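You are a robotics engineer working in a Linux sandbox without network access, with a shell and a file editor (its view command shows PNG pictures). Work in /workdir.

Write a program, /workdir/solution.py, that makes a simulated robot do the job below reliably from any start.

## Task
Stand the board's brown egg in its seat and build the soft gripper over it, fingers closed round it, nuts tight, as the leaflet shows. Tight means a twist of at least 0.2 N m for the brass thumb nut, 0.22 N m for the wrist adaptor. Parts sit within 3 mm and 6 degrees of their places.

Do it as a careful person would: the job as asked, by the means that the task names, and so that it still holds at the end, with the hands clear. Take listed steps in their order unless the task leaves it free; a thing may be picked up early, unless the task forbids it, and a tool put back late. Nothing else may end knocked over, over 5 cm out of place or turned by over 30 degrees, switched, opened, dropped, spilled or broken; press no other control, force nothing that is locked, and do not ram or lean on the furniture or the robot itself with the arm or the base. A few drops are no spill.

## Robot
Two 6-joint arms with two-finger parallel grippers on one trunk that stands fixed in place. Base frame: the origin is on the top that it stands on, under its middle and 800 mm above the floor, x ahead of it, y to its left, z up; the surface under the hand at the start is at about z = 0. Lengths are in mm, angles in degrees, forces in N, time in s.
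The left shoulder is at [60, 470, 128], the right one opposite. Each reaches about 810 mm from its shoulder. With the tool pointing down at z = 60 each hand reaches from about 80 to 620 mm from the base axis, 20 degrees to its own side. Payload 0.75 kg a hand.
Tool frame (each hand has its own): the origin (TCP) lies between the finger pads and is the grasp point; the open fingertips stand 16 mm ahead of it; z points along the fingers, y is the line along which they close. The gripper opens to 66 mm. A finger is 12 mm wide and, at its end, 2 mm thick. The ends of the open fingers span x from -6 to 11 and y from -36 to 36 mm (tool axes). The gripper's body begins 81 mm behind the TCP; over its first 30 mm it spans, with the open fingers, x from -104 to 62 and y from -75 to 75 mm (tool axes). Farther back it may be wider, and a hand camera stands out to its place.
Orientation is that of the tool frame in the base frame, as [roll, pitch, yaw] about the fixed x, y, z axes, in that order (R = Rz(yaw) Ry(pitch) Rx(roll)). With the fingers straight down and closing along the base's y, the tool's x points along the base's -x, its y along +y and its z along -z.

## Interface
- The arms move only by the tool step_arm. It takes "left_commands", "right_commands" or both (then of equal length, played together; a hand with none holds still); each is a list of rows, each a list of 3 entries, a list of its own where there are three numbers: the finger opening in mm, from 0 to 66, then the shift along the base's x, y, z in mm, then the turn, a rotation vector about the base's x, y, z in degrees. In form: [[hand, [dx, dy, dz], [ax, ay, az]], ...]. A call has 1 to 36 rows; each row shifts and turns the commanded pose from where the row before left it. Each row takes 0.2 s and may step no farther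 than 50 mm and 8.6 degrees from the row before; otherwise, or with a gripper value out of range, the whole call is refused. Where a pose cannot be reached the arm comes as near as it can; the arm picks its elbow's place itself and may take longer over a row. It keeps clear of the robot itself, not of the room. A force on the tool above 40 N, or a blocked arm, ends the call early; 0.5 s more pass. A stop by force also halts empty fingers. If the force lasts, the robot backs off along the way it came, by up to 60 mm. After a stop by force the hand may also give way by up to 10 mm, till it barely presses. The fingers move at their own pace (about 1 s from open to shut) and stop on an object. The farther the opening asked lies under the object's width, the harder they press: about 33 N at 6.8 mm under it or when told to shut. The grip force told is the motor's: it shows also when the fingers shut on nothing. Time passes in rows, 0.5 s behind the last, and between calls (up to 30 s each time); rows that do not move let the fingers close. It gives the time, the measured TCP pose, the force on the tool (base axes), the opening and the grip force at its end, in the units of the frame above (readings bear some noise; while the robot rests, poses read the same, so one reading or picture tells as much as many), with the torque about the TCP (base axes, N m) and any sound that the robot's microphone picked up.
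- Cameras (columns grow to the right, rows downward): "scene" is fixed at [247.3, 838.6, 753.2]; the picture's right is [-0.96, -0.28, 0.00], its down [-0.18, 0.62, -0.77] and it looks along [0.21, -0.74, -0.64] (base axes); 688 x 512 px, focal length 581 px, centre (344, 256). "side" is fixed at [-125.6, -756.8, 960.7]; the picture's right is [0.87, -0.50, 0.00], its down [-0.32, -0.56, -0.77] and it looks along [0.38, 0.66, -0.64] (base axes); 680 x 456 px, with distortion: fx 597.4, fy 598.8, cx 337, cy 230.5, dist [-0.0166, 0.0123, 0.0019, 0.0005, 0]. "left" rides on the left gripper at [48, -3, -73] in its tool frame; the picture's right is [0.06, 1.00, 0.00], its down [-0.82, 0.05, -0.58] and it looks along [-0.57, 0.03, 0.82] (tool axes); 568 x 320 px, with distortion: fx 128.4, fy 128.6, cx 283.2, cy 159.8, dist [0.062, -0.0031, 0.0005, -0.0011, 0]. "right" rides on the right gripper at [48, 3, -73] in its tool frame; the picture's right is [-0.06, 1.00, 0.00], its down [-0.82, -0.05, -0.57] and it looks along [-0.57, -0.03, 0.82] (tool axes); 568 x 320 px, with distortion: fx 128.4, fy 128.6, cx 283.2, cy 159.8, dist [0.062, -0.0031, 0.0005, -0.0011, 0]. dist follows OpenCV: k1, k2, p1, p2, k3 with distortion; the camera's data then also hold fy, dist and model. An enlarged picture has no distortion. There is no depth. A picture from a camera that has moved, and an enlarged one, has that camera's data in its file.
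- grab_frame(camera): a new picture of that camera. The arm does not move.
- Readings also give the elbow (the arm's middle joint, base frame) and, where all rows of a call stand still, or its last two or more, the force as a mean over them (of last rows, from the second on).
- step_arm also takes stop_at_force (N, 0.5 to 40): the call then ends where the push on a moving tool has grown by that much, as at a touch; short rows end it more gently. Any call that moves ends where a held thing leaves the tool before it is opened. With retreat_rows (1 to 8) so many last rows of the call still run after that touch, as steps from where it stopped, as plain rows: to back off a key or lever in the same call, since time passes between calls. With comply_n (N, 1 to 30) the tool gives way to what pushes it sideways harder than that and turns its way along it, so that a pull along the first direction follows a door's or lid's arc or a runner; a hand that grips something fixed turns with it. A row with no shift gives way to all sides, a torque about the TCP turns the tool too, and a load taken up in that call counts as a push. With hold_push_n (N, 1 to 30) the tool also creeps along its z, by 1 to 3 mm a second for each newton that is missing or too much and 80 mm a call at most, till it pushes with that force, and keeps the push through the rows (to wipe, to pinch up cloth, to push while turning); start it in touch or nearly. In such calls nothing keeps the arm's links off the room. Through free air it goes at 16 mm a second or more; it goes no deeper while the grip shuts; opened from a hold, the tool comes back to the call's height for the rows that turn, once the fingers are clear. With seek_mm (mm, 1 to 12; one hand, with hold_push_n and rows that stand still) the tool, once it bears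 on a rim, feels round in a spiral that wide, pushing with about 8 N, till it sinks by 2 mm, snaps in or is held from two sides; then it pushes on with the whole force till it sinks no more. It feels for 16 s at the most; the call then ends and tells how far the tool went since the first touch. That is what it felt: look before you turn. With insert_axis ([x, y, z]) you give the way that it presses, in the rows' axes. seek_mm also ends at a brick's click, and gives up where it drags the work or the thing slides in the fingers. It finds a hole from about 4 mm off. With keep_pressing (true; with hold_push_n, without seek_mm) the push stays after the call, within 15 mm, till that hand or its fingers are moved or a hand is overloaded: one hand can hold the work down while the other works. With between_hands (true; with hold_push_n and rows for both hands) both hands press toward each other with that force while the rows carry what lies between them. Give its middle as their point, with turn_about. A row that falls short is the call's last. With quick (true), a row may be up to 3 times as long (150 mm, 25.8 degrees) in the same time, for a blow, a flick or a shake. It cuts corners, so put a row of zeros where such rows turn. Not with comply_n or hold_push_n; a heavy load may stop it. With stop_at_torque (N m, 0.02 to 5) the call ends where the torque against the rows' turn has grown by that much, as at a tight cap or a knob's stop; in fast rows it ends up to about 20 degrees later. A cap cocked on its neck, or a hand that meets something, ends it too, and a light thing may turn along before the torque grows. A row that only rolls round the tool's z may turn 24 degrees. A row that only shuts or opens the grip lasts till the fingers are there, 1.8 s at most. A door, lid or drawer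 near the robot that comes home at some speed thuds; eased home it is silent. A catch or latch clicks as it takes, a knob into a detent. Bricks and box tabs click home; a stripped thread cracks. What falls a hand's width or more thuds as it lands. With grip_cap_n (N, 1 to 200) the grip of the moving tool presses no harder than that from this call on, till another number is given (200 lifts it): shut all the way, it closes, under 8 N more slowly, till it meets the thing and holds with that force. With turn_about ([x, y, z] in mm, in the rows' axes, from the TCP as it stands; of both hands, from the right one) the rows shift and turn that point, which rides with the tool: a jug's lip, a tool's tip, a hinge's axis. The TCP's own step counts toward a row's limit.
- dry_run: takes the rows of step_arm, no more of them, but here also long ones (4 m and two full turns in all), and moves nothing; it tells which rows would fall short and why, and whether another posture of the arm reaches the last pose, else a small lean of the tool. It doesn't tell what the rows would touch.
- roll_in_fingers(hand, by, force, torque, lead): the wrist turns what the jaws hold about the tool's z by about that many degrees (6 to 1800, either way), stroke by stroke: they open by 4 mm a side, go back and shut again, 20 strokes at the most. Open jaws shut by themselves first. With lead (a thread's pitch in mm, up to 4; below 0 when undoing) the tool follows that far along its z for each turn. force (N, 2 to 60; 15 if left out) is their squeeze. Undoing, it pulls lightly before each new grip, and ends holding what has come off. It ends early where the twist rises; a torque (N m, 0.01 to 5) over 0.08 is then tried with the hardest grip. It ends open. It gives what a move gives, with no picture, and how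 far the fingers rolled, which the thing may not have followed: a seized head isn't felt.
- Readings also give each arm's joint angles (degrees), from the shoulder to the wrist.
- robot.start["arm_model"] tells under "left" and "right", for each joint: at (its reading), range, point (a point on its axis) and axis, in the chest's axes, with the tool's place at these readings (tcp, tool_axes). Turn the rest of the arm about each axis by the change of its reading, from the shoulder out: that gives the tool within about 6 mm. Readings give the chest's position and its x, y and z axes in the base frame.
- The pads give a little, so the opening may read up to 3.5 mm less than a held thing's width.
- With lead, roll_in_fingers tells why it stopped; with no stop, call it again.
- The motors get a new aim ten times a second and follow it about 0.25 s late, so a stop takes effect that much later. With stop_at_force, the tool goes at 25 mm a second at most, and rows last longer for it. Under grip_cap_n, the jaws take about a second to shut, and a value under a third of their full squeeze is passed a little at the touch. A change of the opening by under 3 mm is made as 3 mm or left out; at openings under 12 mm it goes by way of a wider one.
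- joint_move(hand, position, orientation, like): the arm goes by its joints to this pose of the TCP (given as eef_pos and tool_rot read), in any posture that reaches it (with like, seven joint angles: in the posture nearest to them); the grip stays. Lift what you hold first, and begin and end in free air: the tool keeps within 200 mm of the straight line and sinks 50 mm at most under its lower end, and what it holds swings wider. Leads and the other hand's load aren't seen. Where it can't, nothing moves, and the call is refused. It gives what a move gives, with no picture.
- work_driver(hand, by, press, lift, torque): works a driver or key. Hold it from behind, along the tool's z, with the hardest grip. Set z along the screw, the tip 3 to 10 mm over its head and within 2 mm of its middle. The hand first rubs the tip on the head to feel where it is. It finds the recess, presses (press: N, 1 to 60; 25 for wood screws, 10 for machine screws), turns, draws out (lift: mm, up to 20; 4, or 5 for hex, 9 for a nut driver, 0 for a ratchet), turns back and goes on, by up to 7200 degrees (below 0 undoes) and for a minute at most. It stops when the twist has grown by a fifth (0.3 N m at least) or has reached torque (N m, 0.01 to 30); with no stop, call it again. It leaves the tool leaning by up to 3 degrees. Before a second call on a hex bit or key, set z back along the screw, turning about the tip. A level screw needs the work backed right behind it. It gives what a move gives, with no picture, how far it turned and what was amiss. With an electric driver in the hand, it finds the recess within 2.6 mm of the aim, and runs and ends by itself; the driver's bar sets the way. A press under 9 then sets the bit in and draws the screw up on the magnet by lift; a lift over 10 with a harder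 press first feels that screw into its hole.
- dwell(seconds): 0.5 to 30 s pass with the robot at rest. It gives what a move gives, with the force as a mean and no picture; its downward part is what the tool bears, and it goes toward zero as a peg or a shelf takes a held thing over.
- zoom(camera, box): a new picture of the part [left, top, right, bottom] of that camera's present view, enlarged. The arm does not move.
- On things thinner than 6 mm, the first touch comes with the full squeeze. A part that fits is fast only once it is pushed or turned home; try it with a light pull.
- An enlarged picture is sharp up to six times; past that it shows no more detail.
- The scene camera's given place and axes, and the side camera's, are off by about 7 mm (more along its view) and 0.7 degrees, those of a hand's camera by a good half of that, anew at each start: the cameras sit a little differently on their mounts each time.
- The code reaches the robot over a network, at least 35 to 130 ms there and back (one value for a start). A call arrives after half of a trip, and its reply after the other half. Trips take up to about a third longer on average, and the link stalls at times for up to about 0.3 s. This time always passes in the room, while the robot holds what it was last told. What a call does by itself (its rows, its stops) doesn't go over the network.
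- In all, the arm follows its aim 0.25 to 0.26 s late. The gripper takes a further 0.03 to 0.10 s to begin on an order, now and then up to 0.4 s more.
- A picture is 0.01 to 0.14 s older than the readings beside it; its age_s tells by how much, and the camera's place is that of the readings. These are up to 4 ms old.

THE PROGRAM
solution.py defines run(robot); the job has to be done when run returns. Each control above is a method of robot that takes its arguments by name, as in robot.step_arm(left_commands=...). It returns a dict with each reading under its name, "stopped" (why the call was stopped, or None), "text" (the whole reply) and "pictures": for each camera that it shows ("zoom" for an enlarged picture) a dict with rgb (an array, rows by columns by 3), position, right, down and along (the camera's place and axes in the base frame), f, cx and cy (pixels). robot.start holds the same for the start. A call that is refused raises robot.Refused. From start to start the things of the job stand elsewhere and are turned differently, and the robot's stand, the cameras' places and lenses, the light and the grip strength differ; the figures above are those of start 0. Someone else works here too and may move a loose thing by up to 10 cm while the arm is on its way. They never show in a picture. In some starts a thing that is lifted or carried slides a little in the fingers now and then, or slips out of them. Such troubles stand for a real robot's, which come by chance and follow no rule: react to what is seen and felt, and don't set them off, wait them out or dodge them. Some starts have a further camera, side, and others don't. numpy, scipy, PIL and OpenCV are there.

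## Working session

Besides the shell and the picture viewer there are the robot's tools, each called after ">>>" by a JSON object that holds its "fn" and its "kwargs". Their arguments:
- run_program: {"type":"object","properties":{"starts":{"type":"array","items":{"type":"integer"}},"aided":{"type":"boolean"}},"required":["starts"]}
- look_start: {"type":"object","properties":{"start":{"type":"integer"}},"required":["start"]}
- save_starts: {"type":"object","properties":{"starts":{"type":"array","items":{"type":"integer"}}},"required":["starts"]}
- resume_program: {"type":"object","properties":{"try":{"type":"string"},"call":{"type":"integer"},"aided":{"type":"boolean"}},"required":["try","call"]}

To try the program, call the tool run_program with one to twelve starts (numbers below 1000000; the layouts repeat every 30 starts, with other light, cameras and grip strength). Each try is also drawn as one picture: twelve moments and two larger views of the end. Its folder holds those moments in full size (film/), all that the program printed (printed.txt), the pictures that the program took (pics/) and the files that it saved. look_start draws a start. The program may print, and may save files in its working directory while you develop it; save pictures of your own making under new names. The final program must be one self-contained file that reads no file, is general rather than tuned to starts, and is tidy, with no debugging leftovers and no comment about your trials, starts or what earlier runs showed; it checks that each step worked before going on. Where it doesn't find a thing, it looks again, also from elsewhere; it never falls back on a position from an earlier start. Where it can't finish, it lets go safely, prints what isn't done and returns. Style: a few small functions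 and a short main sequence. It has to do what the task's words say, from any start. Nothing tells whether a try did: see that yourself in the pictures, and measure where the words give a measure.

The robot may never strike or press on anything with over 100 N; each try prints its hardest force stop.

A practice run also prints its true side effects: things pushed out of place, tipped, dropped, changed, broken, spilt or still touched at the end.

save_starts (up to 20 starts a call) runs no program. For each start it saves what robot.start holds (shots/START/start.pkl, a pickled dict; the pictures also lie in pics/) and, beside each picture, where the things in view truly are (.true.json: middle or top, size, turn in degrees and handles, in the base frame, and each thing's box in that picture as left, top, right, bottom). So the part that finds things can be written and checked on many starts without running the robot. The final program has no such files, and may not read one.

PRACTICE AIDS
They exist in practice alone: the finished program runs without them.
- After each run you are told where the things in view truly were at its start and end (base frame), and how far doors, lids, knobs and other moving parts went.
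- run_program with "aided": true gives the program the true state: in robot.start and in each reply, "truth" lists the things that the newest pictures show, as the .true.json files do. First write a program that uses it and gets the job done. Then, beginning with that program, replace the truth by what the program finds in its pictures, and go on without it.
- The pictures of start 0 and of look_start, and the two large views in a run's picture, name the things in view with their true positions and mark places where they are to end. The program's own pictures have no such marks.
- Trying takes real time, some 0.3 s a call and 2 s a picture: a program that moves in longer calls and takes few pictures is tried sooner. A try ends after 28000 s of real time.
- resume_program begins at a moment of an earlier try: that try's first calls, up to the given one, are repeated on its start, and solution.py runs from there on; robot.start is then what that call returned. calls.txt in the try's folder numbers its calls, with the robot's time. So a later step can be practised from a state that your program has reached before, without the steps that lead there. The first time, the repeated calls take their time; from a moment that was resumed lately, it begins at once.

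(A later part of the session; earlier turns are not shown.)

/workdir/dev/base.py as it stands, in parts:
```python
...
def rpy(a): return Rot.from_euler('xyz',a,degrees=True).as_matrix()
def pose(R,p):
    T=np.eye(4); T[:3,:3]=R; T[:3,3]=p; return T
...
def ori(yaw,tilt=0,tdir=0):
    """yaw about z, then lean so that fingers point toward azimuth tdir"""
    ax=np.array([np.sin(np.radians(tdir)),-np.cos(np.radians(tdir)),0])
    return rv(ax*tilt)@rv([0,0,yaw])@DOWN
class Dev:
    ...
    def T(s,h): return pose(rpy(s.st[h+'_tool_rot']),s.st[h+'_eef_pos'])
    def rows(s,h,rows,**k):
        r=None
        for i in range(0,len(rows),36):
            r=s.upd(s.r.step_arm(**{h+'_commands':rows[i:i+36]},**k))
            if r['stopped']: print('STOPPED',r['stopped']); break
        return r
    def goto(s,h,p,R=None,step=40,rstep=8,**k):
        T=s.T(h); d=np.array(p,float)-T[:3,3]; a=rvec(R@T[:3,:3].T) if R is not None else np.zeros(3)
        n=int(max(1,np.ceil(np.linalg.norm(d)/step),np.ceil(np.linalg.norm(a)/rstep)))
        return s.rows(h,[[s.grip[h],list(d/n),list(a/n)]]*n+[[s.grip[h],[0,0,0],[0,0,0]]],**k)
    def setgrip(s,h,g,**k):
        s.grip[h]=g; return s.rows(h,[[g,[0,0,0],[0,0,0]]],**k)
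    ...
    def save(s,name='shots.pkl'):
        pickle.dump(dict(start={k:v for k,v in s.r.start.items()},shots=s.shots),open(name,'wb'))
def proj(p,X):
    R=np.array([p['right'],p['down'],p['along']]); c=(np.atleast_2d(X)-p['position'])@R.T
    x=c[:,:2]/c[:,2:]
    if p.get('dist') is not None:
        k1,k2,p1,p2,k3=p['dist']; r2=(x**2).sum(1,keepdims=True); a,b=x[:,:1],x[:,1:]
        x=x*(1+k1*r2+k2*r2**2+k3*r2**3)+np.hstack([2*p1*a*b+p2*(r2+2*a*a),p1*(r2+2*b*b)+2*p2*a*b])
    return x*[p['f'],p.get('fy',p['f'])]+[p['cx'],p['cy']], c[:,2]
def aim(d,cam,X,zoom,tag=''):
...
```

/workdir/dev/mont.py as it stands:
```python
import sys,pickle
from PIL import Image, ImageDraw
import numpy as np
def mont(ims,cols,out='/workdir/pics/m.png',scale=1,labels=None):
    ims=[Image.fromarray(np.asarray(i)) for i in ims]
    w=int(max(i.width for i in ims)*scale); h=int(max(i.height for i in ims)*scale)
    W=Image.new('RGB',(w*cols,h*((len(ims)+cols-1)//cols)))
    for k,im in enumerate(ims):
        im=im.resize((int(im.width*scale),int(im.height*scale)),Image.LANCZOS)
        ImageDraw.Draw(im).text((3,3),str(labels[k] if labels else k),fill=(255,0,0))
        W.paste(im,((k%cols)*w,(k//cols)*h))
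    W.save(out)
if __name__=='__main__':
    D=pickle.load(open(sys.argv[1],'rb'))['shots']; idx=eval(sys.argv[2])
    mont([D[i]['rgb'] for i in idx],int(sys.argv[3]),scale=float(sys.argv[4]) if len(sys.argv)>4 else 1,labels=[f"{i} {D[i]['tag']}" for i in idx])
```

View /workdir/pics/m.png

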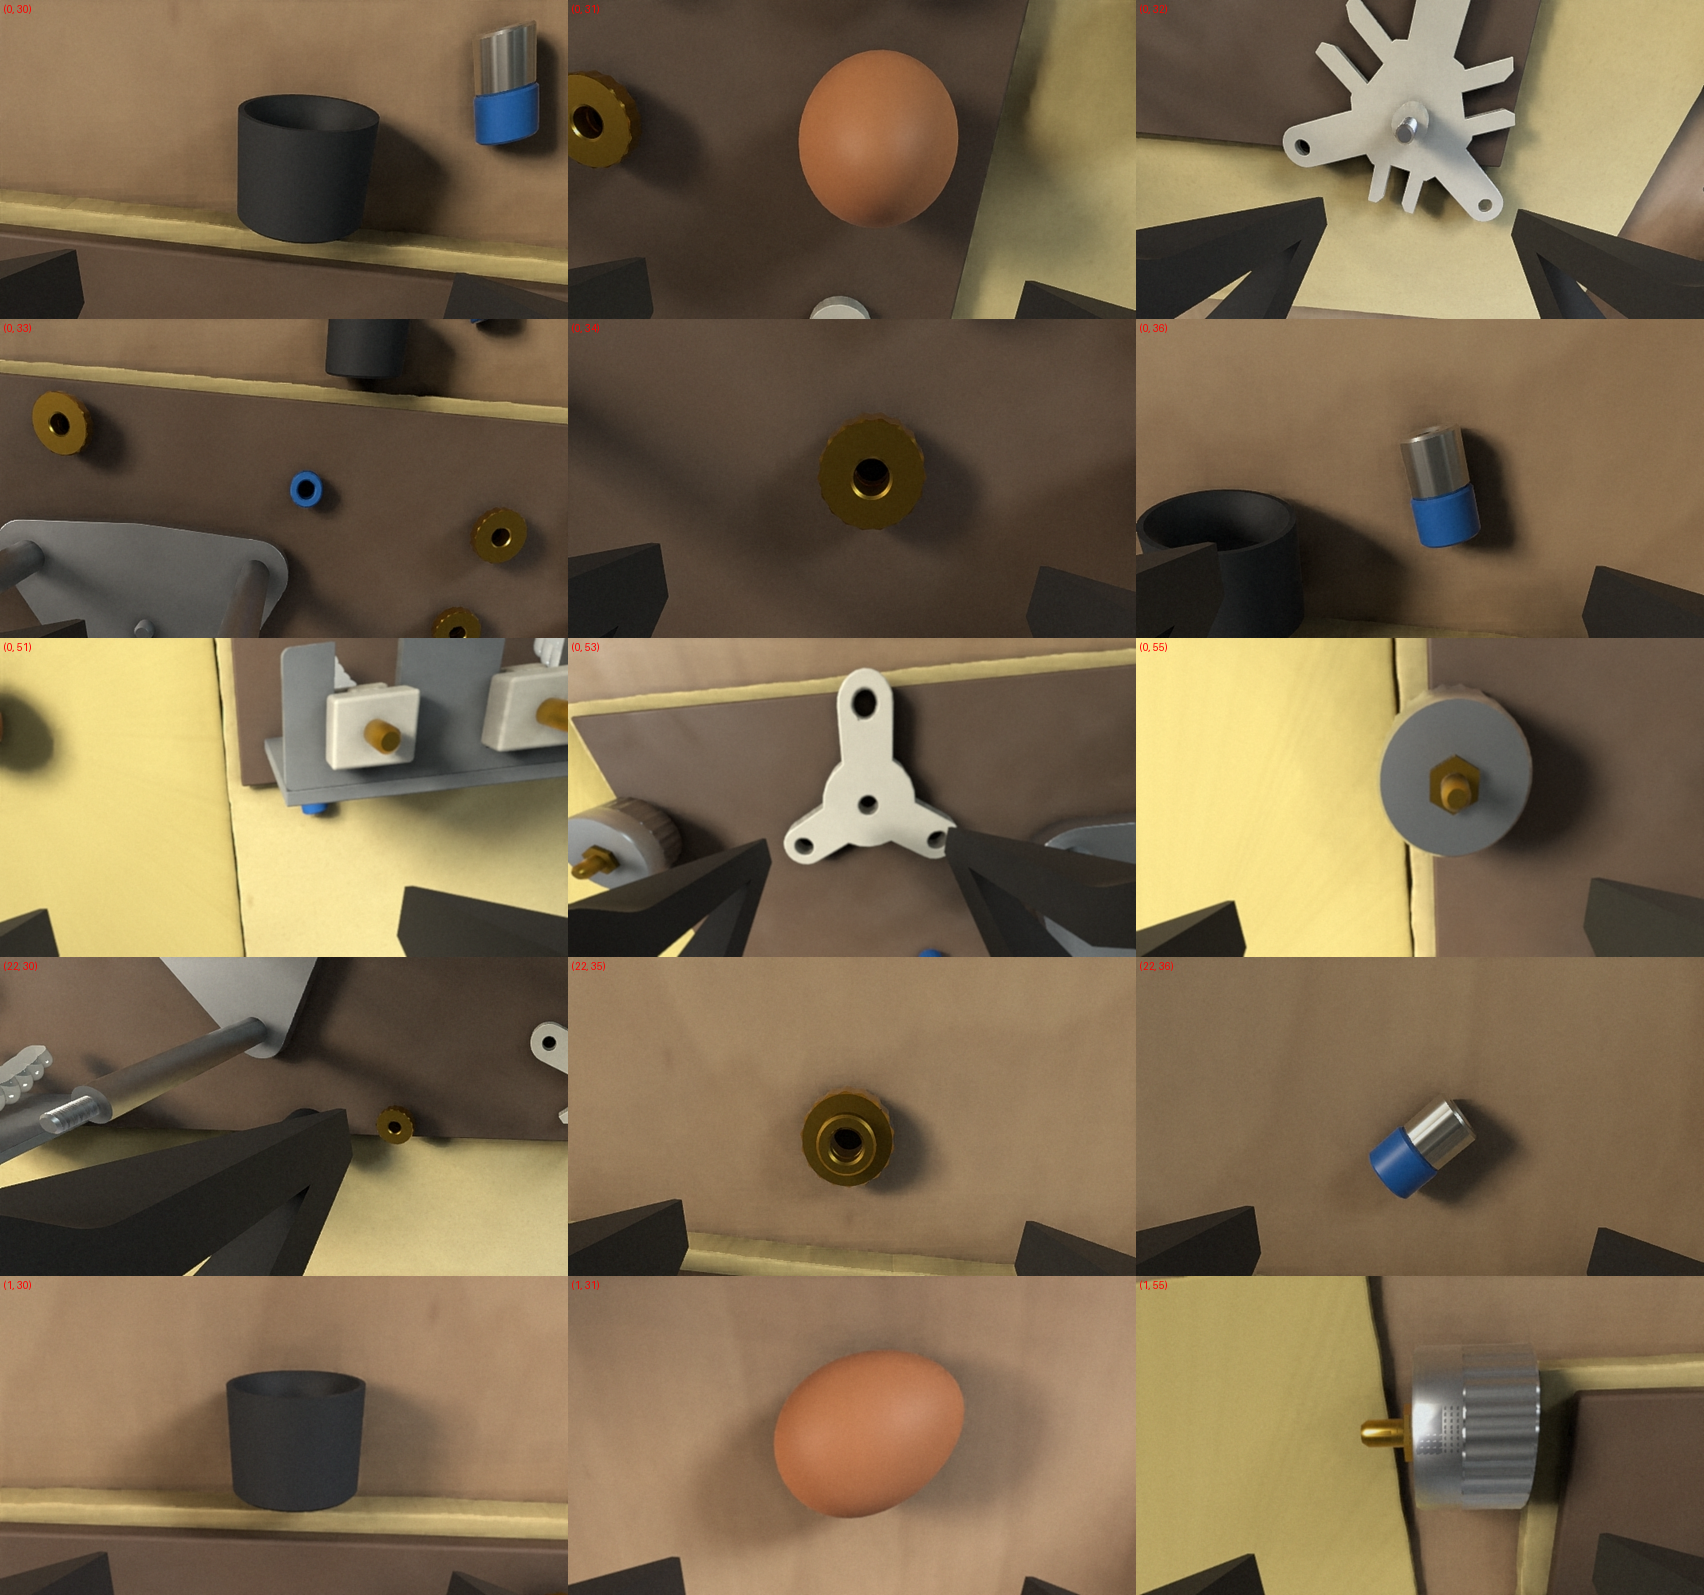

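View /workdir/pics/m2.png

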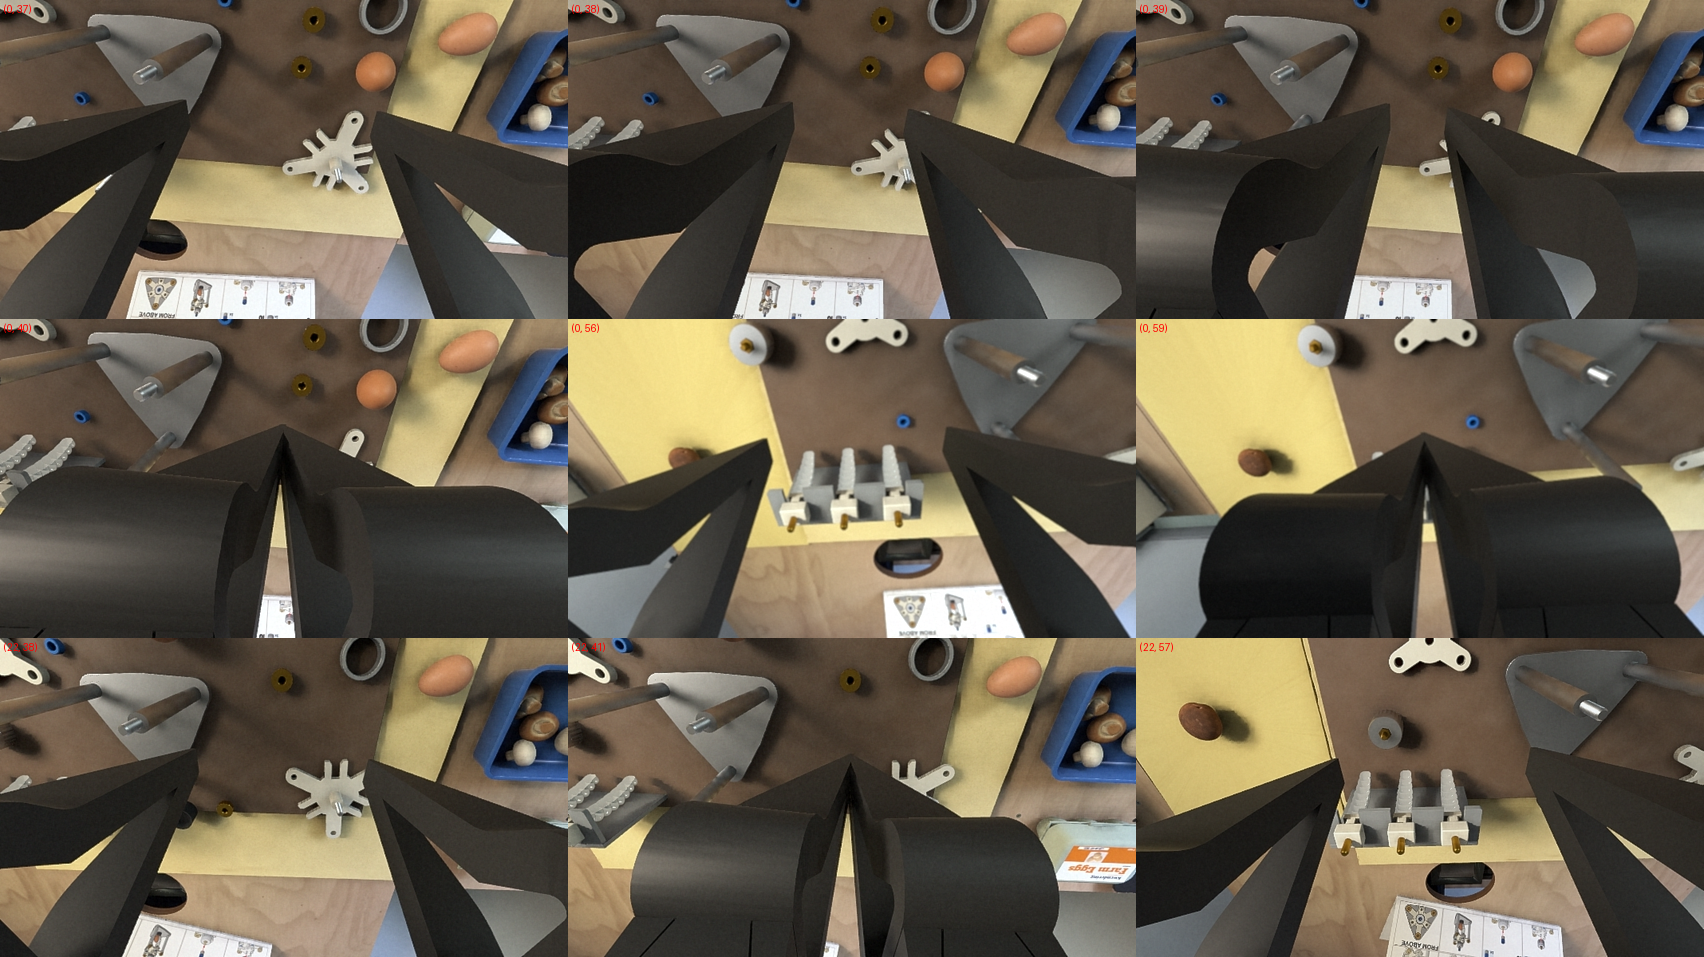

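```bash
cd /workdir; python3 - <<'EOF'
import pickle,sys
sys.path.insert(0,'dev')
from mont import mont
D={s:pickle.load(open(f'runs/006_start{s}/shots.pkl','rb'))['shots'] for s in (0,22,1)}
L=[(0,41),(0,43),(0,45),(0,47),(0,49),(0,61),(0,63),(0,65),(0,67),(0,69),(1,61),(1,65)]
mont([D[s][i]['rgb'] for s,i in L],4,labels=L,scale=0.65)
L=[(0,6),(0,7),(0,8),(0,22),(0,23),(0,24),(22,8),(1,9),(1,10)]
mont([D[s][i]['rgb'] for s,i in L],3,labels=L,out='pics/m2.png',scale=0.85)
EOF
```

```text
(no output)
```

View /workdir/pics/m.png

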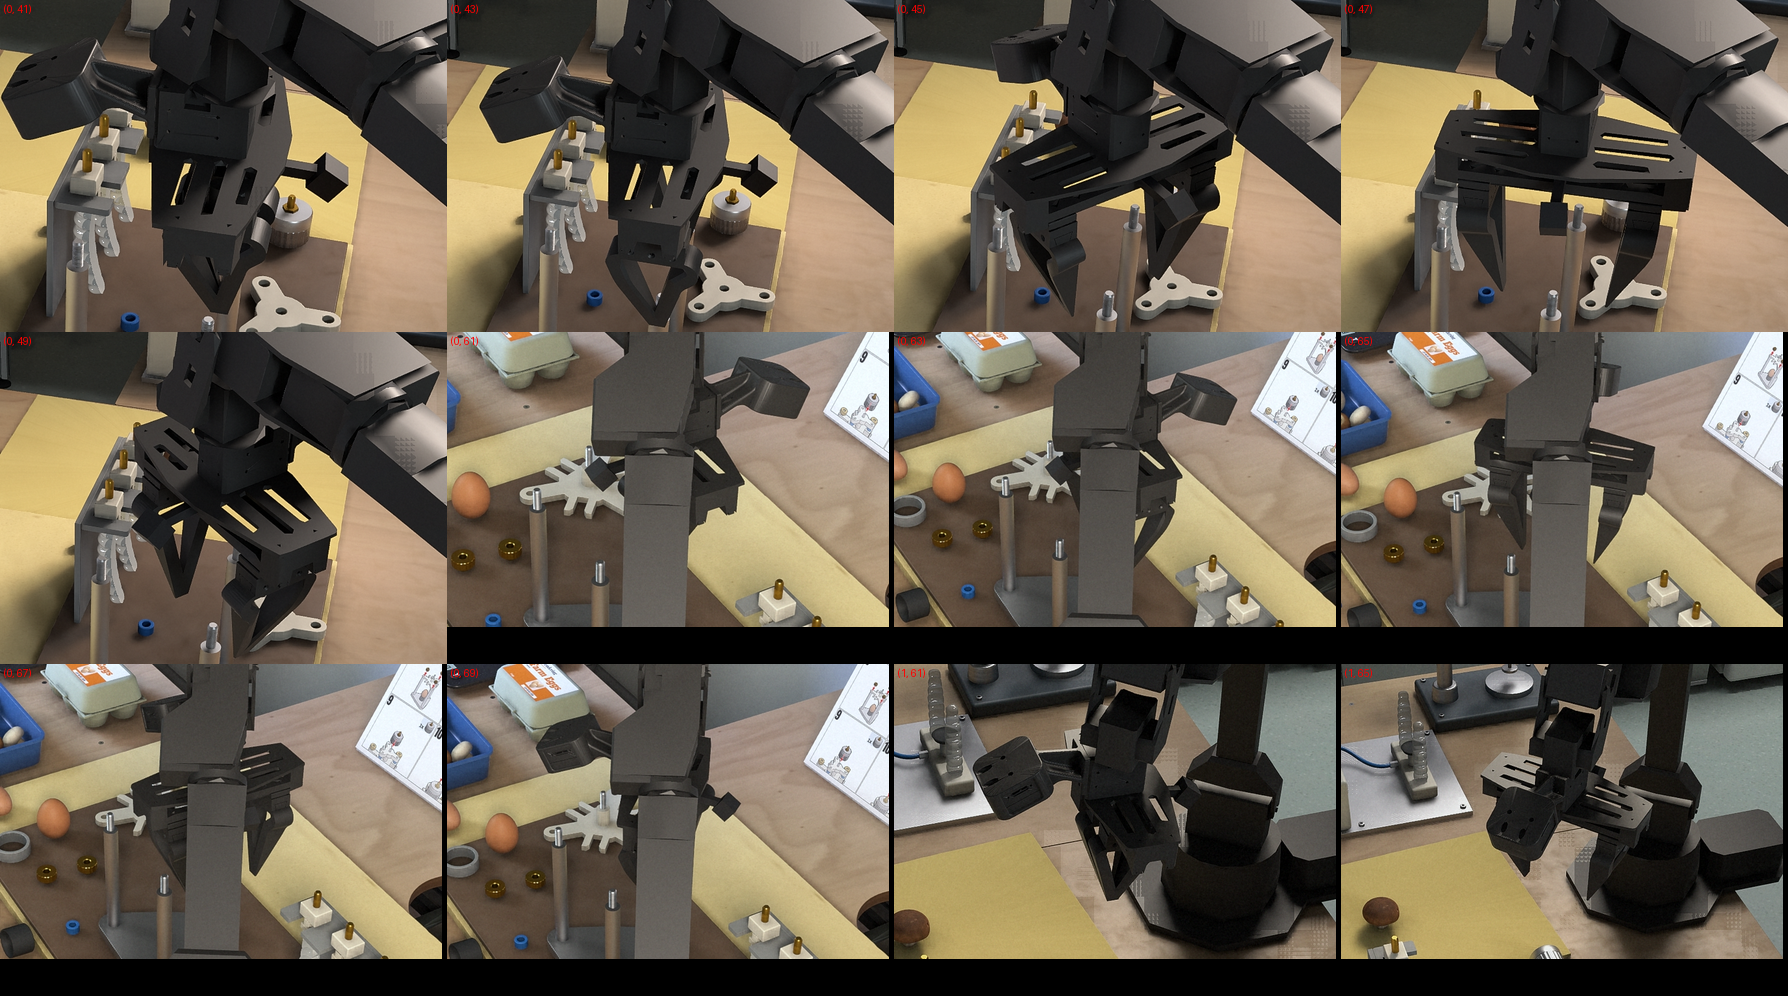

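View /workdir/pics/m2.png

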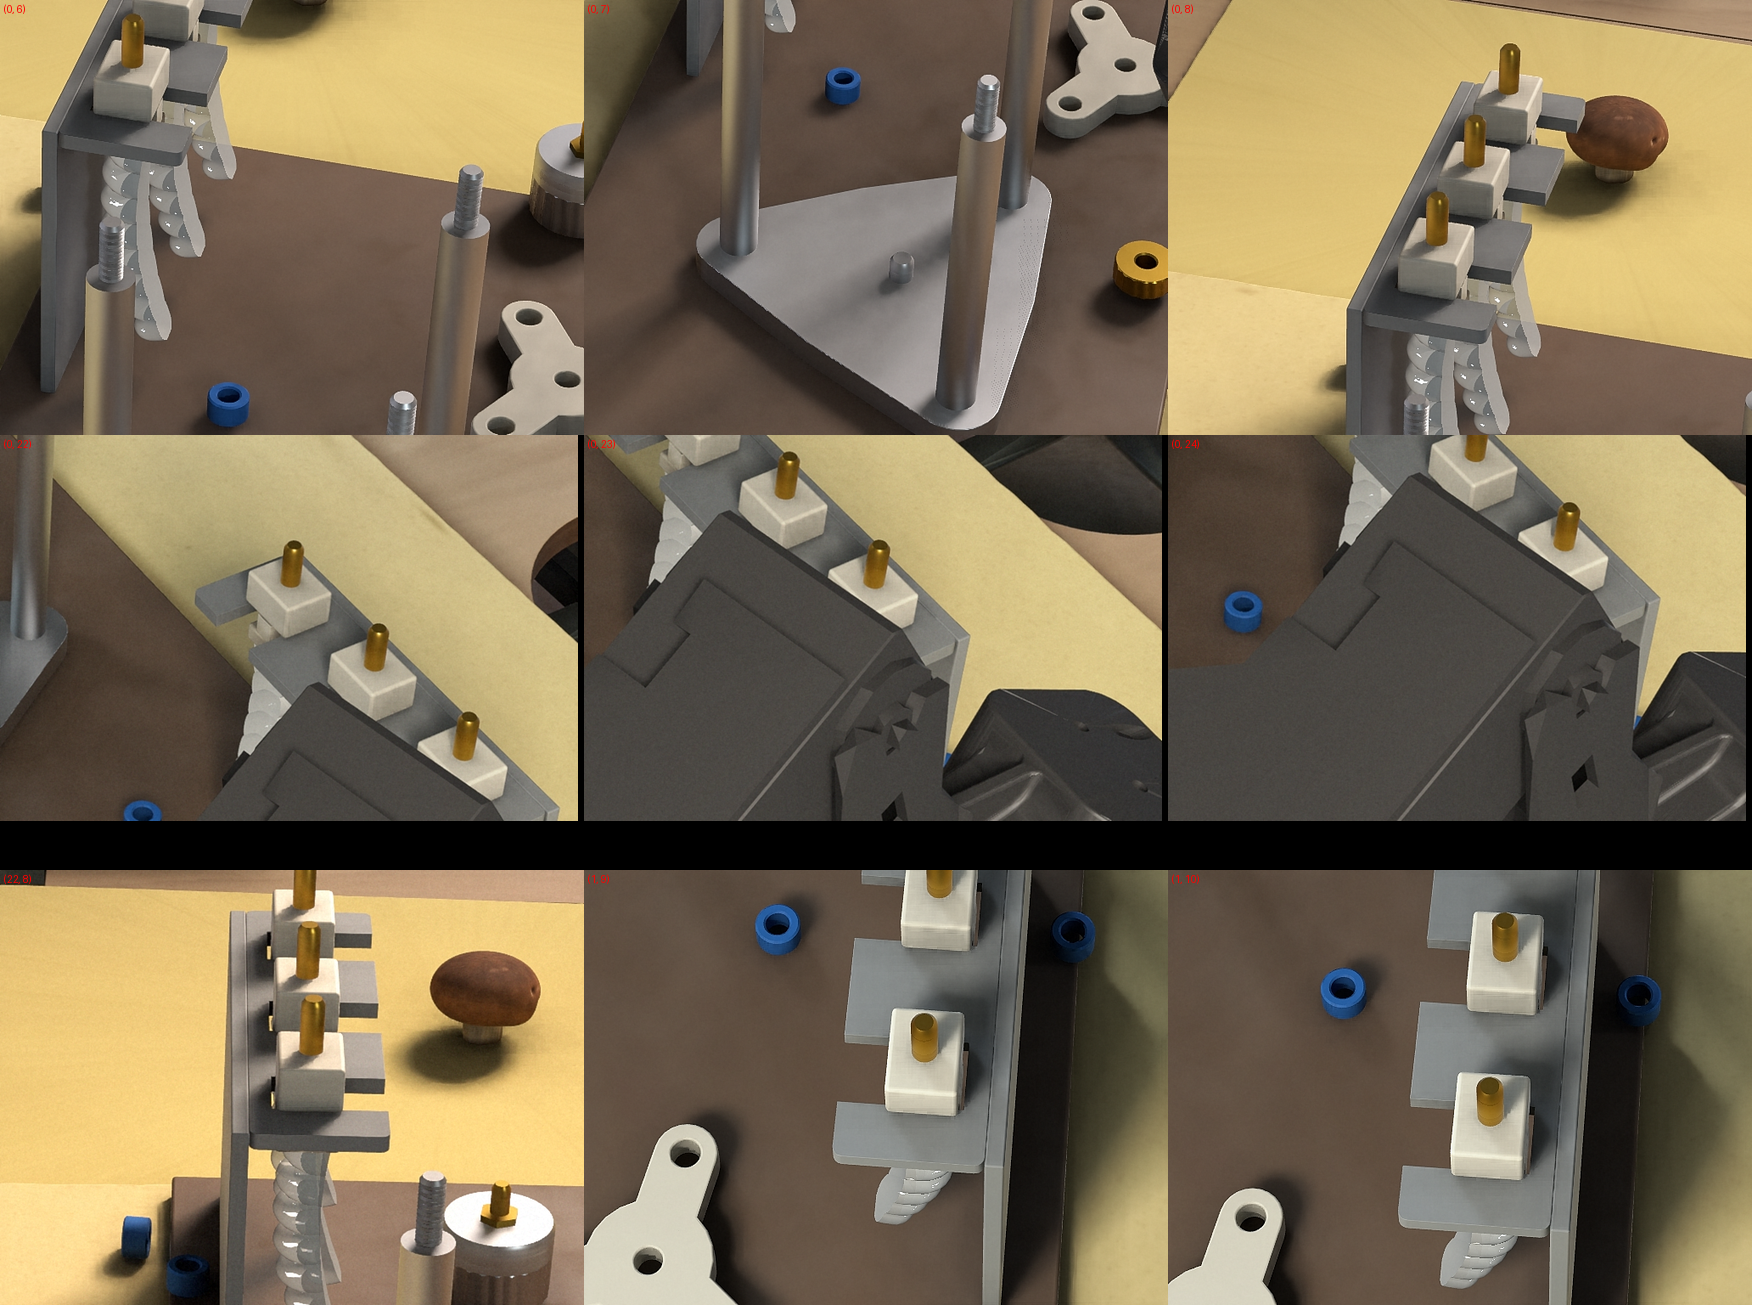

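```bash
cd /workdir; cat > solution.py <<'EOF'
import sys; sys.path.insert(0,'/workdir/dev')
from base import *
def run(robot):
    d=Dev(robot); log=open('log.txt','w')
    d.goto('right',[150,-450,330],ori(0))
    C=np.array(robot.start['pictures']['scene']['position']); X=np.array([440,416,300.])
    ray=(X-C)/np.linalg.norm(X-C); z=np.cross([0,0,1],ray); z/=np.linalg.norm(z)
    if z[0]<0: z=-z
    d.goto('left',[400,400,330],ori(0))
    for name,y in(('y',-ray),('x',np.cross(z,-ray)),('x2',np.cross(z,ray))):
        R=np.column_stack([np.cross(y,z),y,z])
        if name=='x2':
            d.goto('left',X+z*60,np.column_stack([np.cross(-ray,z),-ray,z]))
        d.goto('left',X+z*60,R); d.goto('left',X+z*60,R)
        for g in(66,0):
            d.setgrip('left',g); d.setgrip('left',g)
            aim(d,'scene',X-z*40,2.2,name+str(g)); aim(d,'scene',X+z*25,5,name+str(g))
        d.setgrip('left',66)
        print(d.st['left_joint angles'],file=log)
    d.goto('left',X+z*60,np.column_stack([np.cross(-ray,z),-ray,z]))
    d.goto('left',[324,230,300],ori(0)); d.setgrip('left',0)
    d.goto('left',[324,230,165],ori(0))
    for i in range(25):
        r=d.rows('left',[[0,[0,-3,0],[0,0,0]]]*(8 if i==0 else 1))
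        print(r['left_eef_pos'],r['left_wrist_force'],r['stopped'],file=log)
        if np.linalg.norm(r['left_wrist_force'])>28 or r['stopped']: break
    aim(d,'scene',[360,100,120],3,'push')
    d.goto('left',[324,260,165],ori(0))
    aim(d,'scene',[360,100,120],3,'push')
    d.save()
EOF
```

```text
(no output)
```

>>> {"fn": "run_program", "kwargs": {"starts": [0]}}

```text
start 0: the program ran to its end; ended at 69 s after 68 calls; force stops 0; side effects: none; picture: runs/007_start0/film.png
truly, at the start (base frame, mm): egg seat middle [219.0, 205.0, 18.0], turned 95.0 degrees; test egg middle [342.0, 362.0, 51.0], turned 94.0 degrees; gripper palm middle [490.0, 352.0, 52.0], turned -42.0 degrees; bellows finger middle [457.0, -44.0, 109.0], turned 0.0 degrees; seal ring middle [518.0, -156.0, 21.0], turned 102.0 degrees; bellows finger middle [457.0, -100.0, 109.0], turned 0.0 degrees; seal ring middle [413.0, -22.0, 28.0], turned 82.0 degrees; bellows finger middle [457.0, -156.0, 109.0], turned 0.0 degrees; seal ring middle [282.0, 184.0, 28.0], turned -9.0 degrees; air manifold middle [280.0, -65.0, 29.0], turned -90.0 degrees; brass thumb nut middle [347.0, 276.0, 30.0], turned -73.0 degrees; brass thumb nut middle [295.0, 284.0, 30.0], turned -174.0 degrees; brass thumb nut middle [263.0, 66.0, 30.0], turned -74.0 degrees; wrist adaptor middle [302.0, -194.0, 45.0], turned -32.0 degrees; inlet coupling middle [195.0, 256.0, 7.0], turned 111.0 degrees; trial stand middle [376.0, 100.0, 110.0], turned -90.0 degrees
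truly, at the end (base frame, mm): egg seat middle [219.0, 205.0, 18.0], turned 95.0 degrees; test egg middle [343.0, 358.0, 51.0], turned 94.0 degrees; gripper palm middle [491.0, 348.0, 52.0], turned -42.0 degrees; bellows finger middle [458.0, -48.0, 109.0], turned 0.0 degrees; seal ring middle [519.0, -157.0, 21.0], turned 102.0 degrees; bellows finger middle [458.0, -104.0, 109.0], turned 0.0 degrees; seal ring middle [415.0, -26.0, 28.0], turned 82.0 degrees; bellows finger middle [458.0, -160.0, 109.0], turned 0.0 degrees; seal ring middle [283.0, 180.0, 28.0], turned -9.0 degrees; air manifold middle [282.0, -69.0, 29.0], turned -90.0 degrees; brass thumb nut middle [348.0, 272.0, 30.0], turned -73.0 degrees; brass thumb nut middle [296.0, 280.0, 30.0], turned -174.0 degrees; brass thumb nut middle [264.0, 62.0, 30.0], turned -74.0 degrees; wrist adaptor middle [304.0, -198.0, 45.0], turned -32.0 degrees; inlet coupling middle [195.0, 256.0, 7.0], turned 111.0 degrees; trial stand middle [374.0, 92.0, 110.0], turned -85.0 degrees
truly, parts that move: egg box lid turns from 0 (shut) to 150 (open) degrees: -0 at the start, -0 to -0 on the way, -0 at the end
```

```bash
cd /workdir; cat runs/007*/log.txt; python3 - <<'EOF'
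import pickle,sys,cv2
sys.path.insert(0,'dev')
from mont import mont
from base import *
D=pickle.load(open('runs/007_start0/shots.pkl','rb'))['shots']
ims=[]
for i,(ax,ext,sc) in {0:(0,(-260,30,-130,90),3),4:(1,(-260,30,-110,110),3),1:(0,(-95,25,-50,50),7),5:(1,(-95,25,-60,60),7)}.items():
    p=D[i]; T=pose(rpy(p['st']['left_tool_rot']),p['st']['left_eef_pos'])
    zz,xx=np.meshgrid(np.arange(ext[0],ext[1],1/sc),np.arange(ext[2],ext[3],1/sc))
    P=np.zeros(zz.shape+(3,)); P[...,2]=zz; P[...,ax]=xx
    uv=proj(p,P.reshape(-1,3)@T[:3,:3].T+T[:3,3])[0].reshape(zz.shape+(2,)).astype(np.float32)
    im=cv2.remap(p['rgb'],uv[...,0],uv[...,1],cv2.INTER_LINEAR); im=(255*(im/255.)**0.55).astype(np.uint8)
    st=20 if sc<5 else 10
    for z in range(-260,31,st):
        u=int((z-ext[0])*sc); cv2.line(im,(u,0),(u,2000),(0,255,255) if z else (255,0,0),1); cv2.putText(im,str(z),(u+2,22),0,.35,(255,0,0))
    for x in range(-120,121,st):
        v=int((x-ext[2])*sc); cv2.line(im,(0,v),(2000,v),(0,255,255) if x else (255,0,0),1); cv2.putText(im,str(x),(2,v-2),0,.35,(255,0,0))
    ims.append(im)
mont(ims,2)
EOF
```

```text
[23.4, -9.4, 0.0, 126.9, -111.8, 53.7, 79.5]
[24.1, -10.1, 0.0, 126.0, -111.5, 53.8, -11.2]
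[24.4, -9.2, 0.0, 125.3, -111.4, 53.3, 169.4]
[323.1, 210.2, 165.0] [-4.9, 5.5, -3.3] None
[322.4, 207.4, 165.4] [-3.9, 5.0, -2.9] None
[321.6, 203.7, 164.8] [-3.2, 5.8, -3.0] None
[321.8, 201.4, 164.8] [-4.6, 5.7, -2.2] None
[322.3, 199.5, 165.0] [-5.4, 5.6, -2.9] None
[322.7, 195.9, 165.6] [-5.1, 4.9, -3.7] None
[322.0, 192.8, 165.1] [-4.9, 5.5, -2.2] None
[322.7, 190.0, 165.6] [-3.4, 5.4, -2.8] None
[322.4, 186.8, 165.8] [-3.8, 5.2, -2.4] None
[322.6, 184.1, 164.8] [-4.7, 5.1, -2.1] None
[323.3, 183.2, 165.1] [-4.4, 8.6, -2.1] None
[323.7, 182.5, 165.5] [-8.3, 12.6, -1.2] None
[324.6, 181.1, 166.6] [-9.1, 14.4, 1.7] None
[325.6, 179.6, 167.4] [-9.7, 16.6, 3.6] None
[326.8, 178.0, 168.7] [-6.9, 16.2, 4.1] None
[328.1, 176.2, 170.1] [-8.8, 17.4, 6.1] None
[329.8, 173.4, 172.1] [-7.0, 17.5, 6.2] None
[331.0, 171.1, 173.5] [-9.1, 18.2, 8.8] None
[332.0, 169.8, 174.4] [-8.9, 18.4, 9.6] None
[333.2, 166.7, 176.1] [-8.3, 18.7, 10.5] None
[333.6, 164.6, 176.9] [-7.0, 19.4, 11.6] None
[334.4, 162.2, 178.4] [-8.4, 19.9, 11.6] None
[335.8, 158.4, 180.3] [-6.8, 21.0, 13.1] None
[336.9, 156.2, 180.9] [-7.5, 21.0, 15.5] None
[338.1, 154.1, 181.7] [-7.3, 20.9, 14.0] None
```

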